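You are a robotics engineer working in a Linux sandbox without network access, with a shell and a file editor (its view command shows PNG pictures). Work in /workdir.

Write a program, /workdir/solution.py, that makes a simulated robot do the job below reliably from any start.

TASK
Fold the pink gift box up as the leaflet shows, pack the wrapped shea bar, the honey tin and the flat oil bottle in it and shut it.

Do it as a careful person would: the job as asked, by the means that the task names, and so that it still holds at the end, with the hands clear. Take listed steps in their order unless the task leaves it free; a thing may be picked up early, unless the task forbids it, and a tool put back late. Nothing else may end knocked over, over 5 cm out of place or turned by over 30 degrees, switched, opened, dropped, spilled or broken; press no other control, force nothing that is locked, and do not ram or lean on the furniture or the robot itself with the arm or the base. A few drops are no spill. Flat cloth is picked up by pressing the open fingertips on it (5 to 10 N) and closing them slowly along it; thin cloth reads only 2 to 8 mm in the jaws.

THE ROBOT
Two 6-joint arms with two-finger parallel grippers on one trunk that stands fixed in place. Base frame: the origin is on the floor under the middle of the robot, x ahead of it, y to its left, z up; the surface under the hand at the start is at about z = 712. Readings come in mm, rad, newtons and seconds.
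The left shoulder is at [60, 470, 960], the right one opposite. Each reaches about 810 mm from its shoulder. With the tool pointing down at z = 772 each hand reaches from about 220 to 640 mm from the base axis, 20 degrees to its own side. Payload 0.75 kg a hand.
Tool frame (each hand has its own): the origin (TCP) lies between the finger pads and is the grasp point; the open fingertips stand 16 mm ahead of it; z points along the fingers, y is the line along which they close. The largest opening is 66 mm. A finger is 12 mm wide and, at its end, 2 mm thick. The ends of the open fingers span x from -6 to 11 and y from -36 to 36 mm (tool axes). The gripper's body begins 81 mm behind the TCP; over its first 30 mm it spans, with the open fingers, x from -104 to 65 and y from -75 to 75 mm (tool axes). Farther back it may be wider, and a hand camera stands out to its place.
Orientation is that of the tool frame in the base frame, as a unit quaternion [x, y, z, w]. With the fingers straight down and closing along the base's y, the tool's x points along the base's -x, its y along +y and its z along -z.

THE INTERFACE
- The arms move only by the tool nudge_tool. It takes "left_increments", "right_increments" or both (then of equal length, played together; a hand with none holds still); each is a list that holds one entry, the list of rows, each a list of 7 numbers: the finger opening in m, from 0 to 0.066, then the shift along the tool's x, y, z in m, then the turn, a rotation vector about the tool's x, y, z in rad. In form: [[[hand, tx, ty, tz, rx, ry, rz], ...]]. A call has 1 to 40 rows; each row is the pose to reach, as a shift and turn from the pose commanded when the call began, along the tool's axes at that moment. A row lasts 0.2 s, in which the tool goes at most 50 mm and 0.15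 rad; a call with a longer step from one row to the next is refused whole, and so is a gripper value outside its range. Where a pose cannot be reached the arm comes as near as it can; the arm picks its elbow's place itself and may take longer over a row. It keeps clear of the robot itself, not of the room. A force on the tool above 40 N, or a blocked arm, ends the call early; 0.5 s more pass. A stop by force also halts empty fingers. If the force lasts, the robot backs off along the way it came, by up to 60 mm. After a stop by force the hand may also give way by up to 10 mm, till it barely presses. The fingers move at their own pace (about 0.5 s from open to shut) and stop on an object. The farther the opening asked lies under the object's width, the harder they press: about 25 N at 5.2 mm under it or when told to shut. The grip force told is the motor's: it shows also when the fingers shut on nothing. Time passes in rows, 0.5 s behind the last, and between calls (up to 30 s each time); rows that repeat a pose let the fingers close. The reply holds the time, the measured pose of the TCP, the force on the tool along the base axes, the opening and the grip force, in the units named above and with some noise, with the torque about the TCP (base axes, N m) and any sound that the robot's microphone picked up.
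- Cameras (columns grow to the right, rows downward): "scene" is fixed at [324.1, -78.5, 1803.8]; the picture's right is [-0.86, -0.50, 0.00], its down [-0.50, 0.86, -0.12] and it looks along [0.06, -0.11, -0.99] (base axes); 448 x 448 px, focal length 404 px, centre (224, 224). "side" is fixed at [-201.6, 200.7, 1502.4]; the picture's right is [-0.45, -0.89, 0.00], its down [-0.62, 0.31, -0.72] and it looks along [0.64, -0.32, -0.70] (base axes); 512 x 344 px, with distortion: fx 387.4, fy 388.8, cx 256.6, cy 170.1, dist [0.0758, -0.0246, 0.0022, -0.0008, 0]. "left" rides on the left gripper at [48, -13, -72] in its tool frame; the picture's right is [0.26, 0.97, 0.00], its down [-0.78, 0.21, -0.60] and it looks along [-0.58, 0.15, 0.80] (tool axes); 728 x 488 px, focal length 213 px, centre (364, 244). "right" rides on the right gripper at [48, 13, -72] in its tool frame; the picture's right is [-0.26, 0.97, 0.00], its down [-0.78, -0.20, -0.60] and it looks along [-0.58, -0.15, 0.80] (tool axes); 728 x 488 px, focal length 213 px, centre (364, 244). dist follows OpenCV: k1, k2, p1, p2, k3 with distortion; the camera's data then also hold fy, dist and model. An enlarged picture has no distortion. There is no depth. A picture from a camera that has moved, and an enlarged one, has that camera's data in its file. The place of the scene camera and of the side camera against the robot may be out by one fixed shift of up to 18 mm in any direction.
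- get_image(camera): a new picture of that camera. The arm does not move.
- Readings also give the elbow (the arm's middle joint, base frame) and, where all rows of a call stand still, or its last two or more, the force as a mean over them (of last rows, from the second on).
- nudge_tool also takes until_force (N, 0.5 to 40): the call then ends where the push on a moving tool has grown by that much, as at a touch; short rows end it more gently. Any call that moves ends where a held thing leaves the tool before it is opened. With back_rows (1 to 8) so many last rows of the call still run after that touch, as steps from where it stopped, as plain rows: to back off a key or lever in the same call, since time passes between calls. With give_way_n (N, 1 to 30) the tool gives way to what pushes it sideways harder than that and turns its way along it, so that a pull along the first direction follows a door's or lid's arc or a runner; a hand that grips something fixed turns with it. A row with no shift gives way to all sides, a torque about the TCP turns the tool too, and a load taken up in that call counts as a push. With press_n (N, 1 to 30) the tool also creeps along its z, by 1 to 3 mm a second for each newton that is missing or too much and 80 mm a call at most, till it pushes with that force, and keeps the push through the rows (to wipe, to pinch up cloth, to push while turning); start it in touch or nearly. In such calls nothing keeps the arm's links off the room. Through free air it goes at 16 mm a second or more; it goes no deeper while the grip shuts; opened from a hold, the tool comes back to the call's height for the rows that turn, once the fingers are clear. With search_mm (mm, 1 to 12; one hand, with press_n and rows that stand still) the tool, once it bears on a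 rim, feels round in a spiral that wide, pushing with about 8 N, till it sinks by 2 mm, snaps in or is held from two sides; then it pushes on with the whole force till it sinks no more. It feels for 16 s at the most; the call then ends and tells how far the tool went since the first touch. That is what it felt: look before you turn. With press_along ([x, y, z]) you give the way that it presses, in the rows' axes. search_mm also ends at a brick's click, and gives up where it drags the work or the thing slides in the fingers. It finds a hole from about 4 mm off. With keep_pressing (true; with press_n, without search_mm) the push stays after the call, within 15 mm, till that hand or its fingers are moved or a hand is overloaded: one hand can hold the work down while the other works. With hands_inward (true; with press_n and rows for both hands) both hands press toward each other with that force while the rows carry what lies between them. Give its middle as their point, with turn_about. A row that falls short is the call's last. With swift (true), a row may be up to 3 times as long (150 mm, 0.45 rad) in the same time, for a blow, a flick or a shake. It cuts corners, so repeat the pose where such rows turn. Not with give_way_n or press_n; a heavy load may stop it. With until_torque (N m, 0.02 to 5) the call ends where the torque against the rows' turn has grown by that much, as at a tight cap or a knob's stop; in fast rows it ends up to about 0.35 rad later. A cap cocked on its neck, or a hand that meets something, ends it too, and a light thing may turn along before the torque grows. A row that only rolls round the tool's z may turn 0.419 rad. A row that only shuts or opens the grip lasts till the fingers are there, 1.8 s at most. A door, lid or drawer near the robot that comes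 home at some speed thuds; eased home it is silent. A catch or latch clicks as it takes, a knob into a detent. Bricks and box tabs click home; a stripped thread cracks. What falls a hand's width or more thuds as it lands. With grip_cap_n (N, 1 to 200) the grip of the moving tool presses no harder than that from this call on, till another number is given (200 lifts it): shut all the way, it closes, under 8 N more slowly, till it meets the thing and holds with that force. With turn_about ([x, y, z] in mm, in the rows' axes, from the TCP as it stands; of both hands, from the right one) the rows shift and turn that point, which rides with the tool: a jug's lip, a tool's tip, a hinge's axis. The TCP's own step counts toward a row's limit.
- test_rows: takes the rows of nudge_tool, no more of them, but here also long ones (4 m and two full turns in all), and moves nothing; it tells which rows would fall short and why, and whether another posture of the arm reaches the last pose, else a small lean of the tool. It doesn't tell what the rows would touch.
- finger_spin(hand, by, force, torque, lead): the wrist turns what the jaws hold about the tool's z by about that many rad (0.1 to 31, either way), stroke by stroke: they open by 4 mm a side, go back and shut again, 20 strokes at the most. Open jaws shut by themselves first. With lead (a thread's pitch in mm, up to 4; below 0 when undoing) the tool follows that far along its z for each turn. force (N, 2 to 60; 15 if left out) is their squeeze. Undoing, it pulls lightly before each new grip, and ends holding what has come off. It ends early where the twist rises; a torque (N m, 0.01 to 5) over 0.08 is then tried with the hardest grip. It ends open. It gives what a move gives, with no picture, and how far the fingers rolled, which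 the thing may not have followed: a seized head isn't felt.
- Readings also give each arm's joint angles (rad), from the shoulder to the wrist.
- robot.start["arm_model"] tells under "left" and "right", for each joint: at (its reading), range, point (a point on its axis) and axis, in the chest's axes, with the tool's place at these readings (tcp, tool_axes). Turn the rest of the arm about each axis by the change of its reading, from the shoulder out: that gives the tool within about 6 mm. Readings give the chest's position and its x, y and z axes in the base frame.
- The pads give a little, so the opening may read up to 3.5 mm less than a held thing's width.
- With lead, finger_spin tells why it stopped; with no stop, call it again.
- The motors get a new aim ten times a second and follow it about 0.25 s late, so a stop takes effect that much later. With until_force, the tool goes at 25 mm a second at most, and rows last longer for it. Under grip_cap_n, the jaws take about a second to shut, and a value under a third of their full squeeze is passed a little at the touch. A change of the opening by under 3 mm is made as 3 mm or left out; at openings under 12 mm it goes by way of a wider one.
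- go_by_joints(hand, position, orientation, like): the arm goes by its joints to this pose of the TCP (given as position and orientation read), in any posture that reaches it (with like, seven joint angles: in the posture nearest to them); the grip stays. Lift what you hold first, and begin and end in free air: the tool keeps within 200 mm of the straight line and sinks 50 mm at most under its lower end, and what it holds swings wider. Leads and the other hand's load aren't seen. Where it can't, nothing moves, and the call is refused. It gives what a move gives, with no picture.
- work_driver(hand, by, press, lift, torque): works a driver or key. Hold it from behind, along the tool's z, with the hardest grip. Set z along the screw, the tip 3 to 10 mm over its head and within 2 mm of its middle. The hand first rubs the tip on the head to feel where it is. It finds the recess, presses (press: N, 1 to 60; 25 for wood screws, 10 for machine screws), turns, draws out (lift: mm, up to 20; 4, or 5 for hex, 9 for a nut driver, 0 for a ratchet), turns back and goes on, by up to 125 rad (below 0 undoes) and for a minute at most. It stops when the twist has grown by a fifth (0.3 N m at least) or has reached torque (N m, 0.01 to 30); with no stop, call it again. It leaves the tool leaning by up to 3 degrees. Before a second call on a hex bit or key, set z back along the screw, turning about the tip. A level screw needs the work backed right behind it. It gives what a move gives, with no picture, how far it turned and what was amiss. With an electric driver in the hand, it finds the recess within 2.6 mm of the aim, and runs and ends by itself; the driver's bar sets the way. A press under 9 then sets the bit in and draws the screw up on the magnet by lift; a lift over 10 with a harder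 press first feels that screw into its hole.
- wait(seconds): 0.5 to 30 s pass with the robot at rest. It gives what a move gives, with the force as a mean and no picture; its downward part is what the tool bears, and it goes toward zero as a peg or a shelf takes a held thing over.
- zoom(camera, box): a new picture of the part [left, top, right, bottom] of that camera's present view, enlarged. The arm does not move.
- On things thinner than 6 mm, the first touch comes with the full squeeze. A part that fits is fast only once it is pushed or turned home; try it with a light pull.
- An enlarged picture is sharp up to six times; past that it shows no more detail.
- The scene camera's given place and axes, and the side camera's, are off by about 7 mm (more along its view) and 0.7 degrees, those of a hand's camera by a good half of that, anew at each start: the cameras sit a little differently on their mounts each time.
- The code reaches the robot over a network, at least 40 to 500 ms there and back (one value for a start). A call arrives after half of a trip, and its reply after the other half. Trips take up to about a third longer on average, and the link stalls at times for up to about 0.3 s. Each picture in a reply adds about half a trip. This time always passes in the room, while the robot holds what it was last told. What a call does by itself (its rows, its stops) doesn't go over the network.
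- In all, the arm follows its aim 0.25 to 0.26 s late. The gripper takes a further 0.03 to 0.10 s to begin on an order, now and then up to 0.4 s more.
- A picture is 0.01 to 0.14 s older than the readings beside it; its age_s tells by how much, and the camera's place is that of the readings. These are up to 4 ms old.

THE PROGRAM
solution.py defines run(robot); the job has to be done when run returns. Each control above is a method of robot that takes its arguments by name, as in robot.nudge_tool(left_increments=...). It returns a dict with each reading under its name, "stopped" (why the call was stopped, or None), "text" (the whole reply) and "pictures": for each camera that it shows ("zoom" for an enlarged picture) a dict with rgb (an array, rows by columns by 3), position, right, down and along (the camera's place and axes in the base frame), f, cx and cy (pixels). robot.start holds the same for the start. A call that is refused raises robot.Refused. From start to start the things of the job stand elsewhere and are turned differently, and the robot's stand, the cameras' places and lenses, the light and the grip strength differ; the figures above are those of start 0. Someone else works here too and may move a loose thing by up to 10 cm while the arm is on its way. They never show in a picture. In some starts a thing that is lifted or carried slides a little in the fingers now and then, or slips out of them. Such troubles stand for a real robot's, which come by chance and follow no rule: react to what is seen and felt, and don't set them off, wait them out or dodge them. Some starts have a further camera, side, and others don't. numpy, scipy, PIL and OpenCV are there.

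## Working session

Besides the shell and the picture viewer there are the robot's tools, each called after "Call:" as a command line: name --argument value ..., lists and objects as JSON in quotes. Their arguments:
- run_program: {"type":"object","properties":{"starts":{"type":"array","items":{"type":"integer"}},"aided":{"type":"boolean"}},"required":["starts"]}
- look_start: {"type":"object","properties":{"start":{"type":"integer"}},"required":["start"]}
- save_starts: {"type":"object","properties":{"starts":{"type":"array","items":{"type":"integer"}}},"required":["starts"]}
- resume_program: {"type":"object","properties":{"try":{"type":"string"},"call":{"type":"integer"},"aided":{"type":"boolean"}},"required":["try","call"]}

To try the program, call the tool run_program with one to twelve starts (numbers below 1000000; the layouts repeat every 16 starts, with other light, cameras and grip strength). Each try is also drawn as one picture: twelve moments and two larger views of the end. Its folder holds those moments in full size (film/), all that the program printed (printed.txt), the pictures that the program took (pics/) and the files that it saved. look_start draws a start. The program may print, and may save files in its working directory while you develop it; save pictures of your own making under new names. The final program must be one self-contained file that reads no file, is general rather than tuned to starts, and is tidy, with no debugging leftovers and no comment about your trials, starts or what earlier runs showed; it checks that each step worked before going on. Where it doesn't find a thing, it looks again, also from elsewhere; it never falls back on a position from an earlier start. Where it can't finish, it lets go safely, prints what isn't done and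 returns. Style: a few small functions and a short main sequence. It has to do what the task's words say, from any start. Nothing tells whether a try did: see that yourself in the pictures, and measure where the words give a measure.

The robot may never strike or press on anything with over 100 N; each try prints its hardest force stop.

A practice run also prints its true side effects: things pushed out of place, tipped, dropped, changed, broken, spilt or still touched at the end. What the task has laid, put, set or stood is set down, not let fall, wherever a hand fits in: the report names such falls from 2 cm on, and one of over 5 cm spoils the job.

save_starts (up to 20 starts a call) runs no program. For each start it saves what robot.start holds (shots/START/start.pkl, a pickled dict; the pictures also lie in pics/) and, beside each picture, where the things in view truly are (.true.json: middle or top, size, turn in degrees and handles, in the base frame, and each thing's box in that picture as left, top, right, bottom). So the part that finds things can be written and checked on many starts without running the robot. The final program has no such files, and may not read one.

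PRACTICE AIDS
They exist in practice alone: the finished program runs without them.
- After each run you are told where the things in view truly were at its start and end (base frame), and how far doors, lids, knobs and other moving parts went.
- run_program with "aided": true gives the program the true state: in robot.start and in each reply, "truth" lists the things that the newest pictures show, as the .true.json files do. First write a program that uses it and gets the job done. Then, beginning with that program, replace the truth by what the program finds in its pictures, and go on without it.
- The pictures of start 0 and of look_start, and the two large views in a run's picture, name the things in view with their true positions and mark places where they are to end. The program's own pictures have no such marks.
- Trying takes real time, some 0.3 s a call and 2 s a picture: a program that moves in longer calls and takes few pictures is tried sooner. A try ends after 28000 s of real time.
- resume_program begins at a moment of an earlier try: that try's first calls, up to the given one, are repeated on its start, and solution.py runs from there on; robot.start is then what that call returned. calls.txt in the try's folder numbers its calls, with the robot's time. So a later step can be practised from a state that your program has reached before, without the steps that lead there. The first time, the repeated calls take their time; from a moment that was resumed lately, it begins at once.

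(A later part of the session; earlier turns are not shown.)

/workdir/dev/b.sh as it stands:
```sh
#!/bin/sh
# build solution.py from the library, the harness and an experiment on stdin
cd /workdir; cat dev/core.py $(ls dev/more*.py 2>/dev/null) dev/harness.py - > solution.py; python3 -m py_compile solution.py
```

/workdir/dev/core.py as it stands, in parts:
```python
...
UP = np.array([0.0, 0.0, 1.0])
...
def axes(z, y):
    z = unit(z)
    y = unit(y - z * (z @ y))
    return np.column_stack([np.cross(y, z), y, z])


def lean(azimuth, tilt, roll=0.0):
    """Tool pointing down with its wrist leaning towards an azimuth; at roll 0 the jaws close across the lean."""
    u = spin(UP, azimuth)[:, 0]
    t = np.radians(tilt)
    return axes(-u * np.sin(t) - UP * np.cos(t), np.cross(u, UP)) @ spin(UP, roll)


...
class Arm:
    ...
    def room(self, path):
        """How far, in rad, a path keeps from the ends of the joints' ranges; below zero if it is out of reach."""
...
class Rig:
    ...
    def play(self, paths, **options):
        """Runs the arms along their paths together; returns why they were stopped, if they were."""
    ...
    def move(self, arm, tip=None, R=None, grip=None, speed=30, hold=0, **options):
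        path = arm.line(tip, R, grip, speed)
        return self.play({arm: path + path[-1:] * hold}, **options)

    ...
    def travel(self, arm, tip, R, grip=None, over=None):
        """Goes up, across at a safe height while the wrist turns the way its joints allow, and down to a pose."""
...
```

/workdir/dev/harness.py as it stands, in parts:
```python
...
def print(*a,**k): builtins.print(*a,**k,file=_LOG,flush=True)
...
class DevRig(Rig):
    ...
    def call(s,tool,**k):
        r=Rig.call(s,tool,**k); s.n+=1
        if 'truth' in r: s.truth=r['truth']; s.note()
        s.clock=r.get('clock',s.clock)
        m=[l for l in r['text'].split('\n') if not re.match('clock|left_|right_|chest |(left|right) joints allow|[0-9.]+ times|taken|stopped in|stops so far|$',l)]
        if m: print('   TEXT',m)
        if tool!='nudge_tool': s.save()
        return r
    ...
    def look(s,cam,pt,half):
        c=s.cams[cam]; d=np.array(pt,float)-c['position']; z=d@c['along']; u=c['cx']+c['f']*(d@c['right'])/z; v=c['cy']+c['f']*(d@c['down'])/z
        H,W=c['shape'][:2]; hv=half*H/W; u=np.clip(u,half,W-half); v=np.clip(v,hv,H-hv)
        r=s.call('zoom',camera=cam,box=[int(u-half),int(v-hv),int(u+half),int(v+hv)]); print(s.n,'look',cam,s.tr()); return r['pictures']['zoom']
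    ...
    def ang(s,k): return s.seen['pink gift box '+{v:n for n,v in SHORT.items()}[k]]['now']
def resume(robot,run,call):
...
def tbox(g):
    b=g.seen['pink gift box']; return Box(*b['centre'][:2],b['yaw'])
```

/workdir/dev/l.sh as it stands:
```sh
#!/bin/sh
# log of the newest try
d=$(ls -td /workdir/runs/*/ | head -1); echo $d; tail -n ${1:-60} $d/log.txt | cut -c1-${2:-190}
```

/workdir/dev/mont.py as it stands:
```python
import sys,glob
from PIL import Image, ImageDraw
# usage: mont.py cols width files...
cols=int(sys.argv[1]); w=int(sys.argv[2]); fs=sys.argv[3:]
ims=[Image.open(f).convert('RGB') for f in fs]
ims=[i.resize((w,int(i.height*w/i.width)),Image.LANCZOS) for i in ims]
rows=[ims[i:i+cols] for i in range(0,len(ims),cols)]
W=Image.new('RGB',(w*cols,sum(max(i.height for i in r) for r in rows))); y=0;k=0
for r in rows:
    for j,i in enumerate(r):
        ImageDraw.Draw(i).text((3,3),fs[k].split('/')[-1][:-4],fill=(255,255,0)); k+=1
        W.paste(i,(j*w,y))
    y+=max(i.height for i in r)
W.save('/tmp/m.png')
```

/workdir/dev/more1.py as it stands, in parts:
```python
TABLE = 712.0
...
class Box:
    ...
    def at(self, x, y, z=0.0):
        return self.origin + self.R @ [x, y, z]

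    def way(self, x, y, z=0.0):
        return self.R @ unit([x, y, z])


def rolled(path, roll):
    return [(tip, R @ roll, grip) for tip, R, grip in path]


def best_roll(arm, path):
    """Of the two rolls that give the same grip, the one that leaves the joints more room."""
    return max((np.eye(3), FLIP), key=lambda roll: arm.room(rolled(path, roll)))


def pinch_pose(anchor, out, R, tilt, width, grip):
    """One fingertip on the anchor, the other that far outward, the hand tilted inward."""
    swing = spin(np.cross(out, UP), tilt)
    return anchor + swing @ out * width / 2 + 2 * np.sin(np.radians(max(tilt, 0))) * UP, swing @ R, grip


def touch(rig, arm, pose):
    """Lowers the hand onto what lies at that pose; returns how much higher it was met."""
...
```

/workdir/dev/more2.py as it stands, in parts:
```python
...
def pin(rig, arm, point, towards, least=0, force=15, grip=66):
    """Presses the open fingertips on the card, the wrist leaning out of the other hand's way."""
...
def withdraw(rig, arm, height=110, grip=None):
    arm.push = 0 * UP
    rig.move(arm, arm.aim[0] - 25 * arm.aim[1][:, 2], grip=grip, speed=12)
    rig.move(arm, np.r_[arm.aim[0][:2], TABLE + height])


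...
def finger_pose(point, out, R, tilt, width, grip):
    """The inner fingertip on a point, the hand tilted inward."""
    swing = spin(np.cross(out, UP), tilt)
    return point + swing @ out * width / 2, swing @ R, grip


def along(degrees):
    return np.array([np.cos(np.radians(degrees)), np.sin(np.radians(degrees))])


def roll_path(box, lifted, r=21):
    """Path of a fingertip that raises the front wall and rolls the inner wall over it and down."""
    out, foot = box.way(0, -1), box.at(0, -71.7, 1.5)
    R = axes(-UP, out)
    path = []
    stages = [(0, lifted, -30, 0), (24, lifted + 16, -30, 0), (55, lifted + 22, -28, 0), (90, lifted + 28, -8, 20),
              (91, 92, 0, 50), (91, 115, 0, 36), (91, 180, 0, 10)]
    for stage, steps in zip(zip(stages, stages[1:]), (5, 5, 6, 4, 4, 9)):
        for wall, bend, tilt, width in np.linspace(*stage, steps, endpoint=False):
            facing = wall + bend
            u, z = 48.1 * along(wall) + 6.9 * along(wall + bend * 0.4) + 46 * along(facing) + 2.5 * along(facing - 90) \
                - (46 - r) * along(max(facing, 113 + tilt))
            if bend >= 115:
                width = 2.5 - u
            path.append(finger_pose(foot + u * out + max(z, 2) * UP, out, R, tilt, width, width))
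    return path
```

```bash
cd /workdir; ls start0/pics shots/15 shots/15/pics; cat shots/15/pics/*scene*.true.json | head -c 6000
```

```text
shots/15:
pics
start.pkl

shots/15/pics:
000_left.json
000_left.png
000_left.true.json
000_right.json
000_right.png
000_right.true.json
000_scene.json
000_scene.png
000_scene.true.json
000_side.json
000_side.png
000_side.true.json

start0/pics:
000_left.json
000_left.png
000_right.json
000_right.png
000_scene.json
000_scene.png
000_side.json
000_side.png
{"time_s": 0.0, "things": [{"name": "pink gift box", "centre": [432.0, -93.0, 713.0], "size": [173.0, 143.0, 3.0], "yaw": 178.0, "tilt": 0, "foot_top_z": [712.0, 715.0], "box": [182, 197, 237, 257]}, {"name": "wrapped shea bar", "centre": [586.0, 116.0, 722.0], "size": [62.0, 40.0, 20.0], "yaw": -154.0, "tilt": 0, "foot_top_z": [712.0, 732.0], "box": [259, 273, 277, 296]}, {"name": "pink gift box inside", "top": [432.0, -94.0, 715.0], "size": [146.0, 106.0], "yaw": 178.0}, {"name": "honey tin", "centre": [274.0, 125.0, 722.0], "size": [51.0, 51.0, 20.0], "yaw": -2.0, "tilt": 0, "foot_top_z": [712.0, 732.0], "box": [275, 181, 291, 197]}, {"name": "flat oil bottle", "centre": [470.0, 131.0, 721.0], "size": [36.0, 70.0, 18.0], "yaw": 162.0, "tilt": 0, "foot_top_z": [712.0, 730.0], "box": [266, 241, 289, 258]}, {"name": "pink gift box right side", "centre": [321.0, -88.0, 713.0], "moves": "turns", "axis": [0.04, 1.0, 0.0], "pivot": [345.0, -89.0, 713.0], "now": 0.0, "shut_open": [90.0, 0.0], "box": [195, 183, 239, 205]}, {"name": "pink gift box right front ear", "centre": [325.0, 9.0, 713.0], "handles": [[330.0, 32.0, 713.0]], "moves": "turns", "axis": [1.0, -0.04, 0.0], "pivot": [323.0, -20.0, 713.0], "now": -0.0, "shut_open": [90.0, 0.0], "box": [236, 192, 256, 208]}, {"name": "pink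 gift box right back ear", "centre": [317.0, -183.0, 713.0], "handles": [[321.0, -204.0, 713.0]], "moves": "turns", "axis": [-1.0, 0.04, 0.0], "pivot": [318.0, -156.0, 713.0], "now": 0.0, "shut_open": [90.0, 0.0], "box": [179, 182, 198, 196]}, {"name": "pink gift box front wall", "centre": [436.0, 3.0, 713.0], "moves": "turns", "axis": [1.0, -0.04, 0.0], "pivot": [435.0, -21.0, 713.0], "now": -0.0, "shut_open": [90.0, 0.0], "box": [227, 205, 251, 260]}, {"name": "pink gift box back wall", "centre": [428.0, -188.0, 713.0], "moves": "turns", "axis": [-1.0, 0.04, 0.0], "pivot": [429.0, -164.0, 713.0], "now": -0.0, "shut_open": [90.0, 0.0], "box": [168, 194, 194, 248]}, {"name": "pink gift box wall top", "centre": [437.0, 30.0, 713.0], "moves": "turns", "axis": [1.0, -0.04, 0.0], "pivot": [437.0, 27.0, 713.0], "now": -0.0, "shut_open": [90.0, 0.0], "box": [242, 209, 253, 259]}, {"name": "pink gift box inner wall", "centre": [438.0, 57.0, 713.0], "handles": [[438.0, 73.0, 713.0]], "moves": "turns", "axis": [1.0, -0.04, 0.0], "pivot": [437.0, 34.0, 713.0], "now": 0.0, "shut_open": [90.0, 0.0], "box": [244, 209, 267, 261]}, {"name": "pink gift box right lid wing", "centre": [324.0, -278.0, 713.0], "handles": [[310.0, -288.0, 713.0]], "moves": "turns", "axis": [0.04, 1.0, 0.0], "pivot": [342.0, -276.0, 713.0], "now": 0.0, "shut_open": [90.0, 0.0], "box": [142, 178, 178, 195]}, {"name": "pink gift box left side", "centre": [542.0, -97.0, 713.0], "moves": "turns", "axis": [-0.04, -1.0, 0.0], "pivot": [518.0, -96.0, 713.0], "now": 0.0, "shut_open": [90.0, 0.0], "box": [180, 248, 226, 272]}, {"name": "blue dish", "centre": [396.0, 270.0, 719.0], "size": [215.0, 75.0, 14.0], "yaw": 0.0, "tilt": 0, "foot_top_z": [712.0, 726.0], "box": [308, 200, 335, 267]}, {"name": "pink gift box lid",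 "centre": [424.0, -279.0, 713.0], "moves": "turns", "axis": [-1.0, 0.04, 0.0], "pivot": [427.0, -212.0, 713.0], "now": -0.0, "shut_open": [90.0, 0.0], "box": [127, 187, 179, 244]}]}
```

```bash
cd /workdir; python3 dev/mont.py 3 1500 runs/034_start15/pics/*.png; ls pics runs/00[1-3]*/pics | head -60
```

```text
pics:

runs/002_start0/pics:
000_left.json
000_left.png
000_right.json
000_right.png
000_scene.json
000_scene.png
000_side.json
000_side.png
001_zoom.json
001_zoom.png
002_zoom.json
002_zoom.png
003_zoom.json
003_zoom.png
004_zoom.json
004_zoom.png
005_zoom.json
005_zoom.png
006_zoom.json
006_zoom.png
007_zoom.json
007_zoom.png
008_zoom.json
008_zoom.png

runs/003_start15/pics:
000_left.json
000_left.png
000_right.json
000_right.png
000_scene.json
000_scene.png
000_side.json
000_side.png
004_zoom.json
004_zoom.png
005_zoom.json
005_zoom.png
006_zoom.json
006_zoom.png
007_zoom.json
007_zoom.png
008_zoom.json
008_zoom.png
009_zoom.json
009_zoom.png
010_zoom.json
010_zoom.png
014_zoom.json
014_zoom.png
018_zoom.json
018_zoom.png
021_zoom.json
021_zoom.png
023_zoom.json
023_zoom.png
026_zoom.json
```

View /tmp/m.png

```text
read_image /tmp/m.png failed: ret.returncode=1, ret.stderr=b'convert: the picture is 4500x1500 pixels; each side may be at most 4096\n'
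```

```bash
cd /workdir; cat dev/mont.py; python3 dev/mont.py 3 600 runs/034_start15/pics/*.png
```

```text
import sys,glob
from PIL import Image, ImageDraw
# usage: mont.py cols width files...
cols=int(sys.argv[1]); w=int(sys.argv[2]); fs=sys.argv[3:]
ims=[Image.open(f).convert('RGB') for f in fs]
ims=[i.resize((w,int(i.height*w/i.width)),Image.LANCZOS) for i in ims]
rows=[ims[i:i+cols] for i in range(0,len(ims),cols)]
W=Image.new('RGB',(w*cols,sum(max(i.height for i in r) for r in rows))); y=0;k=0
for r in rows:
    for j,i in enumerate(r):
        ImageDraw.Draw(i).text((3,3),fs[k].split('/')[-1][:-4],fill=(255,255,0)); k+=1
        W.paste(i,(j*w,y))
    y+=max(i.height for i in r)
W.save('/tmp/m.png')
```

View /tmp/m.png

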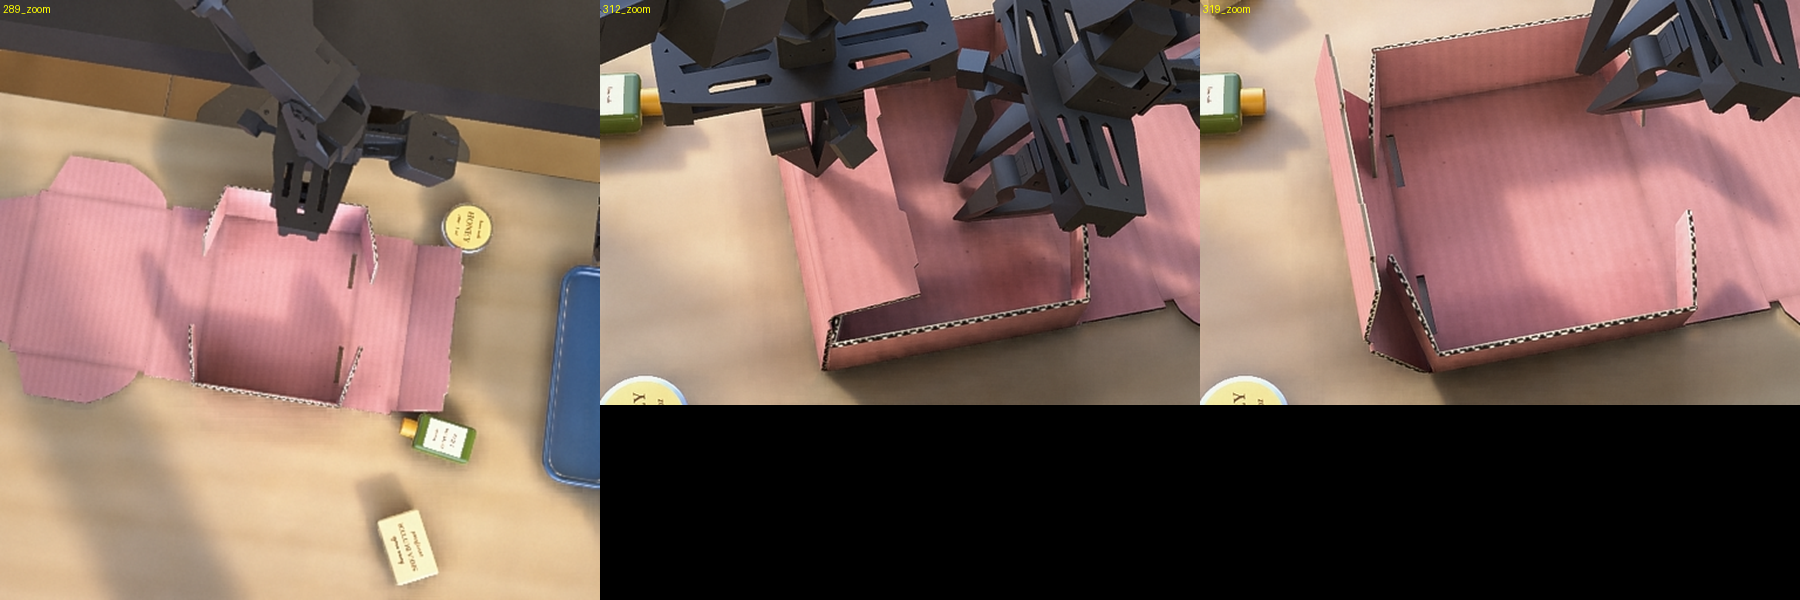

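```bash
cd /workdir; python3 - <<'E'
s=open('dev/more2.py').read()
i=s.index('def roll_path')
s=s[:i]+'''def roll_path(box, lifted, r=32, wall=82):
    """Path of a fingertip that raises the front wall and rolls the inner wall over it and down."""
    out, foot = box.way(0, -1), box.at(0, -71.7, 1.5)
    R = axes(-UP, out)
    path = []
    stages = [(0, lifted, -30, 0), (24, lifted + 16, -30, 0), (55, lifted + 22, -28, 0), (wall, lifted + 32, -8, 0),
              (wall, 98, 0, 16), (wall, 135, 0, 12), (88, 178, 0, 3)]
    for i, (stage, steps) in enumerate(zip(zip(stages, stages[1:]), (5, 5, 6, 6, 6, 8))):
        for wall, bend, tilt, gap in np.linspace(*stage, steps, endpoint=False):
            facing = wall + bend
            u, z = 48.1 * along(wall) + 6.9 * along(wall + bend * (0.2 + bend / 600)) + 46 * along(facing) \\
                + 2.5 * along(facing - 90) - (46 - r) * along(max(facing, 113 + tilt))
            width = 0 if i < 3 else (gap - u) * min(1, gap / 16 if i == 3 else 1)
            path.append(finger_pose(foot + u * out + max(z, 2) * UP, out, R, tilt, width, width))
    return path
'''
open('dev/more2.py','w').write(s)
E
dev/b.sh <<'E'
def run(robot):
    g=resume(robot,'033_start15',235)
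    L,R=g.left,g.right
    b=tbox(g); a=g.ang('IW')+g.ang('WT')
    pin(g,R,b.at(0,25,3),b.way(0,1),least=30,grip=24)
    b=tbox(g)
    path=roll_path(b,a); path=rolled(path,best_roll(L,path)); print('room',L.room(path))
    t,M,_=path[0]
    g.travel(L,t+b.way(0,-1)*20+10*UP,M,0,over=TABLE+90)
    g.move(L,t+b.way(0,-1)*10,speed=10)
    g.move(L,t,speed=6)
    g.play({L:path[:12]},grip_cap_n=25)
    for i in range(12,len(path),2):
        g.play({L:path[i:i+2]},grip_cap_n=25)
    g.look('side',b.at(0,0),70)
    g.play({L:[(*path[-1][:2],0)]*3})
    g.look('side',b.at(0,0),70)
    g.move(L,grip=30,hold=2); withdraw(g,L); g.travel(L,np.array([330,250,880.]),lean(90,10,90)); withdraw(g,R)
    g.look('side',b.at(0,0),70)
E
tail -3 runs/033_start15/calls.txt; grep -c . runs/033_start15/calls.txt; head -3 runs/034_start15/calls.txt;  tail -2 runs/034_start15/calls.txt
```

```text
260 578.2 s nudge_tool
261 579.9 s nudge_tool
262 580.3 s zoom
262
1 2.1 s nudge_tool
2 2.6 s zoom
3 7.8 s nudge_tool
262 587.9 s nudge_tool
263 588.4 s zoom
```

Call:
resume_program --try "033_start15" --call 235 --aided true

```text
start 15: the program ran to its end; ended at 598 s after 31 calls; force stops 0; side effects: none; picture: runs/035_start15/film.png
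truly, at the start (base frame, mm): pink gift box middle [432.0, -93.0, 713.0], turned 178.0 degrees; wrapped shea bar middle [586.0, 116.0, 722.0], turned -154.0 degrees; pink gift box inside top [432.0, -94.0, 715.0], turned 178.0 degrees; honey tin middle [274.0, 125.0, 722.0], turned -2.0 degrees; flat oil bottle middle [470.0, 131.0, 721.0], turned 162.0 degrees; pink gift box right side middle [321.0, -88.0, 713.0], turned to 0.0 degrees (shut 90.0, open 0.0); pink gift box right front ear middle [325.0, 9.0, 713.0], turned to -0.0 degrees (shut 90.0, open 0.0); pink gift box right back ear middle [317.0, -183.0, 713.0], turned to 0.0 degrees (shut 90.0, open 0.0); pink gift box front wall middle [436.0, 3.0, 713.0], turned to -0.0 degrees (shut 90.0, open 0.0); pink gift box back wall middle [428.0, -188.0, 713.0], turned to -0.0 degrees (shut 90.0, open 0.0); pink gift box wall top middle [437.0, 30.0, 713.0], turned to -0.0 degrees (shut 90.0, open 0.0); pink gift box inner wall middle [438.0, 57.0, 713.0], turned to 0.0 degrees (shut 90.0, open 0.0); pink gift box right lid wing middle [324.0, -278.0, 713.0], turned to 0.0 degrees (shut 90.0, open 0.0); pink gift box left side middle [542.0, -97.0, 713.0], turned to 0.0 degrees (shut 90.0, open 0.0); blue dish middle [396.0, 270.0, 719.0], turned 0.0 degrees; pink gift box lid middle [424.0, -279.0, 713.0], turned to -0.0 degrees (shut 90.0, open 0.0)
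truly, at the end (base frame, mm): pink gift box middle [375.0, -38.0, 714.0], turned 180.0 degrees; wrapped shea bar middle [586.0, 116.0, 722.0], turned -154.0 degrees; pink gift box inside top [375.0, -40.0, 715.0], turned 180.0 degrees; honey tin middle [271.0, 134.0, 722.0], turned -3.0 degrees; flat oil bottle middle [479.0, 131.0, 721.0], turned 172.0 degrees; pink gift box left back ear middle [439.0, -112.0, 741.0], turned to 78.0 degrees (shut 90.0, open 0.0); pink gift box right back ear middle [307.0, -112.0, 744.0], turned to 77.2 degrees (shut 90.0, open 0.0); pink gift box back wall middle [374.0, -134.0, 714.0], turned to 0.0 degrees (shut 90.0, open 0.0); pink gift box left side middle [465.0, -38.0, 737.0], turned to 80.6 degrees (shut 90.0, open 0.0); pink gift box right side middle [281.0, -38.0, 737.0], turned to 73.8 degrees (shut 90.0, open 0.0); pink gift box inner wall middle [375.0, 57.0, 779.0], turned to 58.8 degrees (shut 90.0, open 0.0); pink gift box left front ear middle [437.0, 35.0, 742.0], turned to 80.2 degrees (shut 90.0, open 0.0); pink gift box right front ear middle [309.0, 38.0, 744.0], turned to 75.3 degrees (shut 90.0, open 0.0); pink gift box front wall middle [375.0, 48.0, 733.0], turned to 52.0 degrees (shut 90.0, open 0.0); pink gift box wall top middle [375.0, 65.0, 754.0], turned to 3.0 degrees (shut 90.0, open 0.0); pink gift box lid middle [374.0, -225.0, 714.0], turned to -0.0 degrees (shut 90.0, open 0.0)
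truly, parts that move: pink gift box right side turns from 90 (shut) to 0 (open) degrees: 0 at the start, 0 to 85.8 on the way, 73.8 at the end; pink gift box right front ear turns from 90 (shut) to 0 (open) degrees: -0 at the start, -0 to 109.4 on the way, 75.3 at the end; pink gift box right back ear turns from 90 (shut) to 0 (open) degrees: 0 at the start, 0 to 77.3 on the way, 77.2 at the end; pink gift box front wall turns from 90 (shut) to 0 (open) degrees: -0 at the start, -0 to 92 on the way, 52 at the end; pink gift box back wall turns from 90 (shut) to 0 (open) degrees: -0 at the start, -0.1 to 0.1 on the way, 0 at the end; pink gift box wall top turns from 90 (shut) to 0 (open) degrees: -0 at the start, -0 to 14.3 on the way, 3 at the end; pink gift box inner wall turns from 90 (shut) to 0 (open) degrees: 0 at the start, 0 to 107 on the way, 58.8 at the end; pink gift box right lid wing turns from 90 (shut) to 0 (open) degrees: 0 at the start, 0 to 0 on the way, 0 at the end
```

```bash
cd /workdir; dev/l.sh 28 200
```

```text
/workdir/runs/035_start15/
240 R 539s [-0.8 25.6  7.4] e [-1.8 -1.4 -0. ] t-0.0/0.0 F [ 4  4 14] w 24.2 0N (376 -34 713 y-180 t0) LS=79 RS=73 LFE=76 RFE=74 LBE=78 RBE=77 WT=1 IW=27 
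room 0.2159485366865603
241 L 548s [  -0.5 -188.4   19. ] e [-0.5 -1.1  0.3] t-29.9/-30.0 F [-2  1  2] w 0.0 0N (376 -35 713 y-180 t0) LS=79 RS=73 LFE=76 RFE=74 LBE=78 RBE=77 WT=1 IW=27 
242 L 550s [  -0.4 -178.1    8.9] e [-0.4 -0.8  0.1] t-29.7/-30.0 F [-2  3  1] w 0.0 0N (376 -35 713 y-180 t0) LS=79 RS=73 LFE=76 RFE=74 LBE=78 RBE=77 WT=1 IW=27 
243 L 551s [  -0.7 -168.2    7.6] e [-0.7 -0.9 -1.1] t-29.9/-30.0 F [-2  2  2] w 0.0 0N (376 -35 713 y-180 t0) LS=79 RS=73 LFE=76 RFE=74 LBE=78 RBE=77 WT=1 IW=27 
244 L 554s [ -2.4 -92.9  79. ] e [-2.4 -3.9 -1.2] t-24.4/-24.7 F [-4  5  2] w 0.0 0N (376 -35 713 y-180 t0) LS=78 RS=73 LFE=77 RFE=74 LBE=78 RBE=77 FW=48 WT=11 IW=54 
245 L 556s [ -2.9 -77.8  81.1] e [-2.9 -3.1  0.3] t-18.1/-18.0 F [-4  6  3] w 0.0 0N (376 -35 713 y-180 t0) LS=77 RS=71 LFE=80 RFE=77 LBE=78 RBE=77 FW=59 WT=11 IW=55 
246 L 557s [ -3.1 -61.8  80.4] e [-3.1 -1.   1.4] t-11.5/-11.3 F [-4  5  3] w 0.0 0N (376 -35 713 y180 t0) LS=76 RS=70 LFE=83 RFE=81 LBE=78 RBE=77 FW=70 WT=12 IW=55 
247 L 559s [ -2.9 -53.5  78.1] e [-2.9  0.1  4. ] t-7.2/-6.7 F [-3  5  4] w 3.9 0N (376 -35 713 y180 t0) LS=75 RS=69 LFE=86 RFE=84 LBE=78 RBE=77 FW=78 WT=11 IW=55 
248 L 560s [ -3.1 -52.6  75. ] e [-3.1  3.3  7.4] t-5.0/-4.0 F [-1  3  6] w 16.4 0N (376 -35 713 y180 t0) LS=75 RS=70 LFE=87 RFE=91 LBE=78 RBE=77 FW=83 WT=11 IW=57 
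249 L 562s [ -3.  -56.1  70.1] e [-3.   6.   9.2] t-2.8/-1.3 F [-3  3  6] w 34.3 0N (376 -35 713 y180 t0) LS=76 RS=71 LFE=91 RFE=99 LBE=78 RBE=77 FW=88 WT=11 IW=59 
250 L 563s [ -3.1 -57.   66.7] e [-3.1  8.9 12.6] t-1.5/0.0 F [-3  2  9] w 44.5 1N (376 -35 713 y180 t0) LS=76 RS=72 LFE=95 RFE=104 LBE=78 RBE=77 FW=91 WT=11 IW=62 
251 L 565s [ -3.  -55.7  64.3] e [-3.   9.7 17.5] t-1.5/0.0 F [-4  6 15] w 43.7 0N (376 -35 713 y180 t0) LS=77 RS=73 LFE=96 RFE=106 LBE=78 RBE=77 FW=91 WT=13 IW=63 
252 L 566s [ -3.1 -53.   60.7] e [-3.1 12.5 21. ] t-2.3/0.0 F [-2  4 18] w 40.6 0N (376 -35 713 y180 t0) LS=77 RS=75 LFE=97 RFE=107 LBE=78 RBE=77 FW=92 WT=14 IW=67 
253 L 568s [ -3.2 -50.8  57.1] e [-3.2 15.1 23.8] t-2.7/0.0 F [ 0 -1 18] w 35.9 0N (376 -35 713 y180 t0) LS=78 RS=77 LFE=96 RFE=108 LBE=78 RBE=77 FW=91 WT=11 IW=77 
254 L 569s [ -3.3 -52.7  55. ] e [-3.3 14.5 27.4] t-2.8/0.0 F [-3  3 23] w 33.5 14N (376 -36 713 y180 t0) LS=78 RS=78 LFE=96 RFE=108 LBE=78 RBE=77 FW=91 WT=11 IW=79 
255 L 571s [ -3.6 -54.5  54.4] e [-3.6 13.6 31.4] t-2.7/0.0 F [-4  4 32] w 29.2 19N (376 -36 713 y180 t0) LS=79 RS=79 LFE=97 RFE=109 LBE=78 RBE=77 FW=91 WT=13 IW=80 
256 L 572s [ -3.7 -54.6  53.4] e [-3.7 14.9 33.9] t-2.8/0.0 F [-5  4 34] w 29.2 19N (376 -36 713 y180 t0) LS=79 RS=80 LFE=97 RFE=109 LBE=78 RBE=77 FW=91 WT=13 IW=82 
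257 look side (376 -36 713 y180 t0) LS=79 RS=81 LFE=97 RFE=109 LBE=78 RBE=77 FW=91 WT=12 IW=82
258 L 580s [ -4.3 -59.6  50.1] e [-4.3  9.9 30.6] t-2.0/0.0 F [-7  9 32] w 20.7 18N (376 -36 713 y180 t0) LS=82 RS=85 LFE=93 RFE=101 LBE=78 RBE=77 FW=91 WT=5 IW=104 
259 look side (376 -36 713 y180 t0) LS=82 RS=85 LFE=93 RFE=99 LBE=78 RBE=77 FW=90 WT=5 IW=107
260 L 583s [ -4.4 -57.9  49.7] e [-4.4 11.5 30.2] t-2.2/0.0 F [-6  5 26] w 29.6 0N (376 -36 713 y180 t0) LS=82 RS=80 LFE=89 RFE=89 LBE=78 RBE=77 FW=87 WT=9 IW=97 
261 L 584s [ -1.6 -63.1  53.5] e [-1.6  6.4  9. ] t-1.2/0.0 F [ 4 -6  1] w 30.0 1N (376 -36 713 y180 t0) LS=82 RS=80 LFE=88 RFE=88 LBE=78 RBE=77 FW=85 WT=9 IW=95 
262 L 586s [ -1.3 -69.8 112.6] e [-1.3 -0.4  2.6] t-0.1/0.0 F [-1  0 -2] w 29.6 0N (376 -36 713 y180 t0) LS=80 RS=73 LFE=80 RFE=75 LBE=78 RBE=77 FW=52 WT=3 IW=58 
263 L 594s [  46.5 -285.4  167.7] e [ 0.5  0.6 -0.3] t10.2/10.0 F [ 3 -2  0] w 29.6 0N (376 -36 713 y180 t0) LS=80 RS=73 LFE=80 RFE=75 LBE=78 RBE=77 FW=52 WT=3 IW=58 
264 R 595s [ 0.6 34.4 29.6] e [ 0.6 -1.1  0.5] t-0.0/0.0 F [ 2  2 -3] w 24.2 0N (375 -38 714 y180 t0) LS=80 RS=73 LFE=80 RFE=75 LBE=78 RBE=77 FW=52 WT=3 IW=58 
265 R 597s [ -0.9  35.7 112.2] e [-0.9  0.2  2.2] t0.4/0.0 F [ 1  1 -3] w 24.2 0N (375 -38 714 y180 t0) LS=80 RS=73 LFE=80 RFE=75 LBE=78 RBE=77 FW=52 WT=3 IW=58 
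266 look side (375 -38 714 y180 t0) LS=80 RS=73 LFE=80 RFE=75 LBE=78 RBE=77 FW=52 WT=3 IW=58
```

```bash
cd /workdir; sed -n '/^def run/,$p' runs/025_start15/solution.py; tail -25 runs/025_start15/log.txt | cut -c1-170
```

```text
def run(robot):
    g=resume(robot,'024_start15',51)
    for k,s in(('LS',-1),):
        for i in range(5):
            b=tbox(g); a=g.ang(k); print('== stroke',k,a)
            stroke(g,g.right,b.at(86.5*s,0),b.way(s,0),48.3,a,overfold=(None if a<22 else 110 if a<45 else 155))
            g.move(g.right,g.right.aim[0]+[0,0,40])
            g.look('scene',b.at(0,0),60)
            if g.ang(k)>70: break
71 look scene (403 -142 713 y177 t0) LS=27 RS=72
== stroke LS 27.5
72 R 153s [-101.1   -1.5   35.7] e [ 1.1 -1.5 -4.3] t5.3/4.5 F [0 0 2] w 65.9 0N (403 -142 713 y177 t0) LS=27 RS=72 
73 R 154s [-100.7   -1.6    6. ] e [ 1.5 -1.6 -3.6] t5.4/4.5 F [-4 -3  1] w 65.9 0N (403 -142 713 y177 t0) LS=27 RS=72 
74 R 156s [-103.1   -2.     3.8] e [-0.8 -2.   1.2] t4.6/4.5 F [-5 -4  9] w 65.5 0N (403 -142 713 y177 t0) LS=27 RS=72 
75 R 157s [-98.9  -0.8   3.7] e [-3.7 -0.8 -0.1] t4.5/4.5 F [ 5  2 -2] w 65.9 0N (403 -142 713 y177 t0) LS=27 RS=72 
76 R 159s [-96.   -1.4   2.6] e [-0.6 -1.4 -0.5] t2.5/2.0 F [ 3  1 30] w 65.5 0N (403 -142 713 y177 t0) LS=27 RS=72 
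77 R 166s [-81.   -1.9  15. ] e [ 5.8 -1.9 -3.2] t-28.7/-30.0 F [ 3  4 17] w 41.3 0N (403 -142 713 y177 t0) LS=90 RS=72 
78 R 168s [-73.6  -1.7  10.9] e [ 1.2 -1.7 -0.4] t-29.8/-30.0 F [ 6  5 15] w 23.0 0N (403 -142 713 y177 t0) LS=113 RS=72 
80 R 174s [-106.8   -1.2   23.2] e [ 1.  -1.3  1.4] t-29.6/-30.0 F [-2 -2  1] w 65.5 0N (388 -143 713 y178 t0) LS=64 RS=72 
81 R 176s [-91.1  -0.   54.5] e [ 1.8  0.1 -3.2] t-29.5/-30.0 F [ 2  2 -2] w 65.5 0N (388 -143 713 y178 t0) LS=64 RS=72 
82 R 177s [-91.5  -0.9  96.2] e [ 1.4 -0.8 -1.5] t-29.4/-30.0 F [ 0 -1 -2] w 65.5 0N (388 -143 713 y178 t0) LS=64 RS=72 
83 look scene (388 -143 713 y178 t0) LS=64 RS=72
== stroke LS 64.3
84 R 181s [-86.5  -0.6  58.1] e [ 2.9 -0.6 -3.1] t5.1/4.5 F [0 1 1] w 65.5 0N (388 -143 713 y178 t0) LS=64 RS=72 
85 R 183s [-87.1  -0.5   7. ] e [ 2.3 -0.5 -2.6] t5.1/4.5 F [-3 -3  2] w 65.5 0N (388 -143 713 y178 t0) LS=64 RS=72 
86 R 184s [-88.1  -1.2   4.4] e [ 1.3 -1.2  1.8] t5.1/4.5 F [-7 -6 10] w 64.7 0N (388 -143 713 y178 t0) LS=64 RS=72 
87 R 186s [-85.1  -0.2   3.9] e [-2.7 -0.2 -0.5] t4.5/4.5 F [ 6  3 -1] w 65.9 1N (388 -143 713 y178 t0) LS=64 RS=72 
88 R 187s [-84.6   0.6   2.9] e [-2.1  0.6 -0.8] t2.5/2.0 F [ 5  1 32] w 65.5 0N (388 -143 713 y178 t0) LS=64 RS=72 
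89 R 190s [-75.3  -0.2  18.4] e [ 4.  -0.1 -2.9] t-29.1/-30.0 F [ 3  3 15] w 53.0 0N (387 -143 713 y178 t0) LS=89 RS=72 
90 R 192s [-64.    0.7  11.2] e [-2.1  0.7  0. ] t-29.9/-30.0 F [ 6  2 14] w 22.2 6N (387 -143 713 y178 t0) LS=137 RS=72 LFE=-2 LBE=-2 
92 R 199s [-90.7   1.3  24.7] e [ 1.3 -1.4  2.4] t-29.9/-30.0 F [-1 -2 -1] w 65.9 0N (376 -143 713 y180 t0) LS=80 RS=72 LFE=-1 LBE=-1 
93 R 200s [-75.    1.7  55.6] e [ 2.  -0.5 -2.7] t-29.6/-30.0 F [ 1  2 -2] w 65.9 0N (376 -143 713 y180 t0) LS=80 RS=72 LFE=-1 LBE=-1 
94 R 202s [-76.1   1.7  95.4] e [ 0.9 -0.5 -2.9] t-29.9/-30.0 F [ 0  0 -2] w 65.9 0N (376 -143 713 y180 t0) LS=80 RS=72 LFE=-1 LBE=-1 
95 look scene (376 -143 713 y180 t0) LS=80 RS=72 LFE=-1 LBE=-1
```

```bash
cd /workdir; cat >> dev/more2.py <<'E'


def crease(rig, arm, foot, out, target, inset=42, top=30, first=0, press=20):
    """Pins the card with one fingertip and bends a standing flap far over with the other."""
    anchor = foot - inset * out + 3 * UP
    R = axes(-UP, out)
    while True:
        sweep = [pinch_pose(anchor, out, R, tilt, 66, 66) for tilt in (first, 15, top)]
        roll = best_roll(arm, sweep)
        if arm.room(rolled(sweep, roll)) > 0.03 or top < 16:
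            break
        top -= 2
    R = R @ roll
    rig.travel(arm, *pinch_pose(anchor + 60 * UP, out, R, first, 66, 66))
    anchor = anchor + touch(rig, arm, pinch_pose(anchor, out, R, first, 66, 66)) * UP
    arm.push = -press * UP
    last = inset * np.sin(np.radians(target)) / np.sin(np.radians(target - top))
    path = [pinch_pose(anchor, out, R, tilt, 66, 66) for tilt in np.linspace(first, top, 7)]
    path += [pinch_pose(anchor, out, R, top, w, w) for w in np.linspace(60, last, 10)]
    rig.play({arm: path + path[-1:] * 2}, grip_cap_n=25)
    rig.call("wait", seconds=1)
    arm.push = 0 * UP
    rig.play({arm: [pinch_pose(anchor + (3 + (w - last) / 10) * UP, out, R, top, w, w) for w in np.linspace(last, 66, 8)]})
    rig.move(arm, arm.aim[0] - 30 * arm.aim[1][:, 2] + 25 * UP)
E
dev/b.sh <<'E'
def run(robot):
    g=resume(robot,'025_start15',95)
    for k,s,t in(('RS',1,145),('RS',1,155),('LS',-1,150)):
        b=tbox(g); a=g.ang(k); print('== crease',k,a,t)
        crease(g,g.right,b.at(86.5*s,0),b.way(s,0),t)
        g.look('scene',b.at(0,0),60)
E
```

```text
(no output)
```

Call:
resume_program --try "025_start15" --call 95 --aided true

```text
start 15: the program ran to its end; ended at 265 s after 26 calls; force stops 0; side effects: none; picture: runs/036_start15/film.png
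truly, at the start (base frame, mm): pink gift box middle [432.0, -93.0, 713.0], turned 178.0 degrees; wrapped shea bar middle [586.0, 116.0, 722.0], turned -154.0 degrees; pink gift box inside top [432.0, -94.0, 715.0], turned 178.0 degrees; honey tin middle [274.0, 125.0, 722.0], turned -2.0 degrees; flat oil bottle middle [470.0, 131.0, 721.0], turned 162.0 degrees; pink gift box right side middle [321.0, -88.0, 713.0], turned to 0.0 degrees (shut 90.0, open 0.0); pink gift box right front ear middle [325.0, 9.0, 713.0], turned to -0.0 degrees (shut 90.0, open 0.0); pink gift box right back ear middle [317.0, -183.0, 713.0], turned to 0.0 degrees (shut 90.0, open 0.0); pink gift box front wall middle [436.0, 3.0, 713.0], turned to -0.0 degrees (shut 90.0, open 0.0); pink gift box back wall middle [428.0, -188.0, 713.0], turned to -0.0 degrees (shut 90.0, open 0.0); pink gift box wall top middle [437.0, 30.0, 713.0], turned to -0.0 degrees (shut 90.0, open 0.0); pink gift box inner wall middle [438.0, 57.0, 713.0], turned to 0.0 degrees (shut 90.0, open 0.0); pink gift box right lid wing middle [324.0, -278.0, 713.0], turned to 0.0 degrees (shut 90.0, open 0.0); pink gift box left side middle [542.0, -97.0, 713.0], turned to 0.0 degrees (shut 90.0, open 0.0); blue dish middle [396.0, 270.0, 719.0], turned 0.0 degrees; pink gift box lid middle [424.0, -279.0, 713.0], turned to -0.0 degrees (shut 90.0, open 0.0)
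truly, at the end (base frame, mm): pink gift box middle [394.0, -143.0, 714.0], turned 178.0 degrees; wrapped shea bar middle [586.0, 116.0, 722.0], turned -154.0 degrees; pink gift box inside top [394.0, -144.0, 715.0], turned 178.0 degrees; honey tin middle [274.0, 125.0, 722.0], turned -2.0 degrees; flat oil bottle middle [470.0, 131.0, 721.0], turned 162.0 degrees; pink gift box left side middle [484.0, -145.0, 737.0], turned to 80.4 degrees (shut 90.0, open 0.0); pink gift box left front ear middle [488.0, -48.0, 737.0], turned to -0.9 degrees (shut 90.0, open 0.0); pink gift box left back ear middle [482.0, -240.0, 737.0], turned to -0.9 degrees (shut 90.0, open 0.0); pink gift box front wall middle [397.0, -47.0, 714.0], turned to 0.0 degrees (shut 90.0, open 0.0); pink gift box back wall middle [391.0, -238.0, 714.0], turned to -0.0 degrees (shut 90.0, open 0.0); pink gift box wall top middle [398.0, -19.0, 714.0], turned to -0.0 degrees (shut 90.0, open 0.0); pink gift box right side middle [305.0, -140.0, 738.0], turned to 83.2 degrees (shut 90.0, open 0.0); pink gift box inner wall middle [399.0, 8.0, 714.0], turned to 0.0 degrees (shut 90.0, open 0.0); pink gift box right front ear middle [306.0, -42.0, 737.0], turned to -3.4 degrees (shut 90.0, open 0.0); pink gift box right back ear middle [300.0, -235.0, 737.0], turned to -3.2 degrees (shut 90.0, open 0.0); pink gift box left lid wing middle [488.0, -335.0, 714.0], turned to 0.2 degrees (shut 90.0, open 0.0)
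truly, parts that move: pink gift box right side turns from 90 (shut) to 0 (open) degrees: 0 at the start, 0 to 142.7 on the way, 83.2 at the end; pink gift box right front ear turns from 90 (shut) to 0 (open) degrees: -0 at the start, -18 to -0 on the way, -3.4 at the end; pink gift box right back ear turns from 90 (shut) to 0 (open) degrees: 0 at the start, -18 to 0.4 on the way, -3.2 at the end; pink gift box front wall turns from 90 (shut) to 0 (open) degrees: -0 at the start, -0 to 0.4 on the way, 0 at the end; pink gift box back wall turns from 90 (shut) to 0 (open) degrees: -0 at the start, -0 to 0.2 on the way, -0 at the end; pink gift box wall top turns from 90 (shut) to 0 (open) degrees: -0 at the start, -0 to -0 on the way, -0 at the end; pink gift box inner wall turns from 90 (shut) to 0 (open) degrees: 0 at the start, 0 to 0 on the way, 0 at the end; pink gift box right lid wing turns from 90 (shut) to 0 (open) degrees: 0 at the start, 0 to 0.2 on the way, 0.2 at the end
```

```bash
cd /workdir; dev/l.sh 28 170
```

```text
/workdir/runs/036_start15/
== crease RS 72.7 145
96 R 208s [ 75.3  -5.3 108.1] e [-2.2 -5.3  9.8] t0.9/0.0 F [ 3  2 -2] w 65.9 0N (376 -143 713 y180 t0) LS=80 RS=72 LFE=-1 LBE=-1 
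98 R 211s [80.   0.1 62.7] e [ 2.5  0.1 -0.3] t-0.2/-0.0 F [0 1 1] w 65.9 0N (376 -143 713 y180 t0) LS=80 RS=72 LFE=-1 LBE=-1 
99 R 213s [79.5  1.3  9.8] e [ 2.   1.3 -0.2] t-0.1/-0.0 F [-2 -2  1] w 65.9 0N (376 -143 713 y180 t0) LS=80 RS=72 LFE=-1 LBE=-1 
100 R 215s [78.6  1.8  4.9] e [1.1 1.8 1.9] t-0.1/-0.0 F [-4 -6 15] w 65.5 0N (376 -143 713 y180 t0) LS=80 RS=72 LFE=-1 LBE=-1 
101 R 219s [59.5  1.  12.6] e [3.5 1.  0. ] t-30.3/-30.0 F [-8 -7 27] w 26.9 2N (376 -143 713 y180 t0) LS=80 RS=136 LFE=-1 RFE=-4 LBE=-1 RBE=-4 
103 R 224s [93.1  1.6 30.1] e [-2.  -0.8  0.8] t-29.8/-30.0 F [ 4  3 -2] w 65.9 0N (398 -144 714 y178 t0) LS=80 RS=79 LFE=-1 RFE=0 LBE=-1 RBE=0 
104 R 225s [78.   2.4 82. ] e [-2.   0.7  1.6] t-29.8/-30.0 F [ 0  0 -2] w 65.9 0N (398 -144 714 y178 t0) LS=80 RS=79 LFE=-1 RFE=0 LBE=-1 RBE=0 
105 look scene (398 -144 714 y178 t0) LS=80 RS=79 LFE=-1 RFE=0 LBE=-1 RBE=0
== crease RS 79.5 155
106 R 228s [77.6  0.5 64.2] e [0.1 0.5 1.2] t0.2/-0.0 F [1 0 1] w 65.9 0N (398 -144 714 y178 t0) LS=80 RS=79 LFE=-1 RFE=0 LBE=-1 RBE=0 
107 R 230s [79.   1.6 10.7] e [1.5 1.6 0.7] t-0.1/-0.0 F [ 0 -1  1] w 65.9 0N (398 -144 714 y178 t0) LS=80 RS=79 LFE=-1 RFE=0 LBE=-1 RBE=0 
108 R 232s [78.7  1.7  4.9] e [1.2 1.7 1.9] t0.0/-0.0 F [-3 -3 11] w 65.5 0N (398 -144 713 y178 t0) LS=80 RS=79 LFE=-1 RFE=0 LBE=-1 RBE=0 
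109 R 237s [58.3  1.4 11.7] e [5.5 0.4 0.5] t-30.6/-30.0 F [-11 -10  29] w 23.8 7N (397 -143 713 y178 t0) LS=80 RS=142 LFE=-1 RFE=-16 LBE=-1 RBE=-16 
111 R 241s [91.5  2.8 31.1] e [-0.5 -1.   1.3] t-29.9/-30.0 F [ 3  3 -2] w 65.9 0N (417 -144 714 y176 t0) LS=79 RS=83 LFE=-1 RFE=-3 LBE=-1 RBE=-3 
112 R 243s [75.1  1.9 81.2] e [-1.9 -1.4  0.5] t-29.7/-30.0 F [ 0  0 -2] w 65.9 0N (417 -144 714 y176 t0) LS=79 RS=83 LFE=-1 RFE=-3 LBE=-1 RBE=-3 
113 look scene (417 -144 714 y176 t0) LS=79 RS=83 LFE=-1 RFE=-3 LBE=-1 RBE=-3
== crease LS 79.9 150
114 R 250s [-77.8   1.1  62.7] e [-0.3  1.1 -0.3] t-0.0/-0.0 F [0 1 2] w 65.9 0N (417 -144 714 y176 t0) LS=79 RS=83 LFE=-1 RFE=-3 LBE=-1 RBE=-3 
115 R 252s [-77.7   0.8   9.8] e [-0.2  0.8 -0.2] t-0.0/-0.0 F [-4 -3  1] w 65.9 0N (417 -144 714 y176 t0) LS=79 RS=83 LFE=-1 RFE=-3 LBE=-1 RBE=-3 
116 R 254s [-77.    1.5   4.1] e [0.5 1.5 1.1] t0.3/-0.0 F [-5 -5  8] w 65.9 1N (417 -144 713 y176 t0) LS=79 RS=83 LFE=-1 RFE=-3 LBE=-1 RBE=-3 
117 R 258s [-61.1   3.4  11.8] e [-3.2  4.7  0.6] t-30.2/-30.0 F [ 7  2 10] w 25.7 3N (414 -145 713 y176 t0) LS=136 RS=83 LFE=-3 RFE=-3 LBE=-3 RBE=-3 
119 R 263s [-96.6   2.3  30.2] e [-0.6 -0.4  1.4] t-30.1/-30.0 F [ 0  0 -2] w 65.9 0N (394 -143 714 y178 t0) LS=80 RS=83 LFE=0 RFE=-3 LBE=0 RBE=-3 
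120 R 264s [-80.8   1.2  80.8] e [ 0.2 -1.   1. ] t-30.2/-30.0 F [ 2  3 -3] w 65.9 0N (394 -143 714 y178 t0) LS=80 RS=83 LFE=0 RFE=-3 LBE=0 RBE=-3 
121 look scene (394 -143 714 y178 t0) LS=80 RS=83 LFE=0 RFE=-3 LBE=0 RBE=-3
```

```bash
cd /workdir; for r in 026 027 028 029 032 033; do echo "# $r"; sed -n '/^def run/,$p' runs/${r}_start15/solution.py; done
```

```text
# 026
def run(robot):
    g=resume(robot,'025_start15',95)
    L,R=g.left,g.right
    carry(g,R,tbox(g),Box(340,-70,180),-86.5)
    g.look('scene',tbox(g).at(0,0),60); b=tbox(g)
    pin(g,R,b.at(0,190,3),b.way(0,1))
    for sx in(1,-1):
        print('== ear',sx); fold_ear(g,L,b,sx,-1)
        g.look('side',tbox(g).at(0,0),90); b=tbox(g)
    withdraw(g,R)
    pin(g,L,b.at(0,-150,3),b.way(0,-1),least=15)
    for sx in(1,-1):
        print('== ear',sx); fold_ear(g,R,b,sx,1)
        g.look('side',tbox(g).at(0,0),90); b=tbox(g)
    withdraw(g,L)
    g.look('side',tbox(g).at(0,0),90)
# 027
def run(robot):
    g=resume(robot,'026_start15',117)
    L,R=g.left,g.right
    g.move(L,np.array([330,120,900.]))
    withdraw(g,R)
    carry(g,R,tbox(g),Box(370,-125,180),-86.5)
    g.look('scene',tbox(g).at(0,0),90); b=tbox(g)
    pin(g,L,b.at(0,-150,3),b.way(0,-1),least=15)
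    for sx in(1,-1):
        print('== ear',sx); fold_ear(g,R,b,sx,1,136)
        g.look('side',tbox(g).at(0,0),90); b=tbox(g)
    withdraw(g,L); g.move(L,np.array([330,200,900.]))
    a=0
    for i in range(3):
        stroke(g,R,b.at(0,-123),b.way(0,-1),49.5,a)
        g.look('side',tbox(g).at(0,0),90); b=tbox(g); a=g.ang('IW')+g.ang('WT')
        if a>22: break
    withdraw(g,R)
    carry(g,R,tbox(g),Box(395,-45,-150),86.5)
    g.look('scene',tbox(g).at(0,0),90); b=tbox(g)
    pin(g,R,b.at(0,190,3),b.way(0,1))
    fold_ear(g,L,b,-1,-1,136)
    withdraw(g,R)
    g.look('side',tbox(g).at(0,0),90)
# 028
def run(robot):
    g=resume(robot,'027_start15',152)
    L,R=g.left,g.right
    withdraw(g,L); g.move(L,np.array([330,200,900.]))
    carry(g,R,tbox(g),Box(395,-45,-150),86.5)
    g.look('scene',tbox(g).at(0,0),90); b=tbox(g)
    pin(g,R,b.at(0,190,3),b.way(0,1))
    fold_ear(g,L,b,-1,-1,136)
    withdraw(g,R)
    g.look('side',tbox(g).at(0,0),90); b=tbox(g)
    a=0
    for i in range(4):
        stroke(g,L,b.at(0,-123),b.way(0,-1),49.5,a)
        g.look('side',tbox(g).at(0,0),90); b=tbox(g); a=g.ang('IW')+g.ang('WT')
        if a>20: break
# 029
def run(robot):
    g=resume(robot,'028_start15',188)
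    L,R=g.left,g.right
    rng=np.random.default_rng(0)
    for a in (L,R):
        withdraw(g,a,130)
        for rep in range(2):
            p=a.told[0]+[0,0,10*rep]; M=a.told[1]
            t0=g.clock
            r=g.call('go_by_joints',hand=a.name,position=p.tolist(),orientation=Rotation.from_matrix(M).as_quat().tolist(),like=np.insert(a.q,2,0).tolist())
            print('gbj',g.clock-t0,a.read[0]-p,np.degrees(turn_of(a.read[1]@M.T)))
            a.told=(p,M)
        for i in range(40):
            while True:
                tip=np.array([rng.uniform(270,480),a.side*rng.uniform(30,200)-(100 if a is R else 0),rng.uniform(820,880)]); M=lean(rng.uniform(0,360),rng.uniform(0,35),rng.uniform(-180,180))
                if a.room([(tip,M,66),(tip+30*UP,M,66)])>.1: break
            try:
                g.travel(a,tip+rng.normal(size=3)*8,M); g.move(a,tip,speed=10)
            except RuntimeError as e: print(e); a.aim_q=a.q
        g.travel(a,np.array([350,a.side*300,900.]),lean(0,0,0))
# 032
def run(robot):
    g=resume(robot,'031_start15',214)
    L,R=g.left,g.right
    b=tbox(g); a=g.ang('IW')+g.ang('WT')
    stroke(g,L,b.at(0,-125),b.way(0,-1),47.5,a,overfold=85)
    withdraw(g,L)
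    g.look('scene',tbox(g).at(0,0),90); b=tbox(g); a=g.ang('IW')+g.ang('WT')
    pin(g,R,b.at(0,25,3),b.way(0,1),least=30,grip=24)
    path=roll_path(b,a); path=rolled(path,best_roll(L,path)); print('room',L.room(path))
    t,M,_=path[0]
    g.travel(L,t+b.way(0,-1)*20+10*UP,M,0,over=TABLE+90)
    g.move(L,t+b.way(0,-1)*10,speed=10)
    g.move(L,t,speed=6)
    for i in range(0,len(path),3):
        g.play({L:path[i:i+3]},grip_cap_n=25)
    g.play({L:[(*path[-1][:2],0)]*3})
    g.look('side',b.at(0,0),70)
    g.move(L,grip=30,hold=2); withdraw(g,L); withdraw(g,R)
    g.look('side',b.at(0,0),70)
# 033
def run(robot):
    g=resume(robot,'031_start15',214)
    L,R=g.left,g.right
    b=tbox(g); a=g.ang('IW')+g.ang('WT')
    stroke(g,L,b.at(0,-125),b.way(0,-1),47.5,a)
    withdraw(g,L)
    g.travel(L,np.array([330,250,880.]),lean(90,10,90))
    carry(g,R,tbox(g),Box(375,-35,180),86.5)
    g.look('scene',tbox(g).at(0,0),90); b=tbox(g); a=g.ang('IW')+g.ang('WT')
    pin(g,R,b.at(0,25,3),b.way(0,1),least=30,grip=24)
    path=roll_path(b,a); path=rolled(path,best_roll(L,path)); print('room',L.room(path))
    t,M,_=path[0]
    g.travel(L,t+b.way(0,-1)*20+10*UP,M,0,over=TABLE+90)
    g.move(L,t+b.way(0,-1)*10,speed=10)
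    g.move(L,t,speed=6)
    for i in range(0,len(path),3):
        g.play({L:path[i:i+3]},grip_cap_n=25)
    g.play({L:[(*path[-1][:2],0)]*3})
    g.look('side',b.at(0,0),70)
    g.move(L,grip=30,hold=2); withdraw(g,L); g.travel(L,np.array([330,250,880.]),lean(90,10,90)); withdraw(g,R)
    g.look('side',b.at(0,0),70)
```

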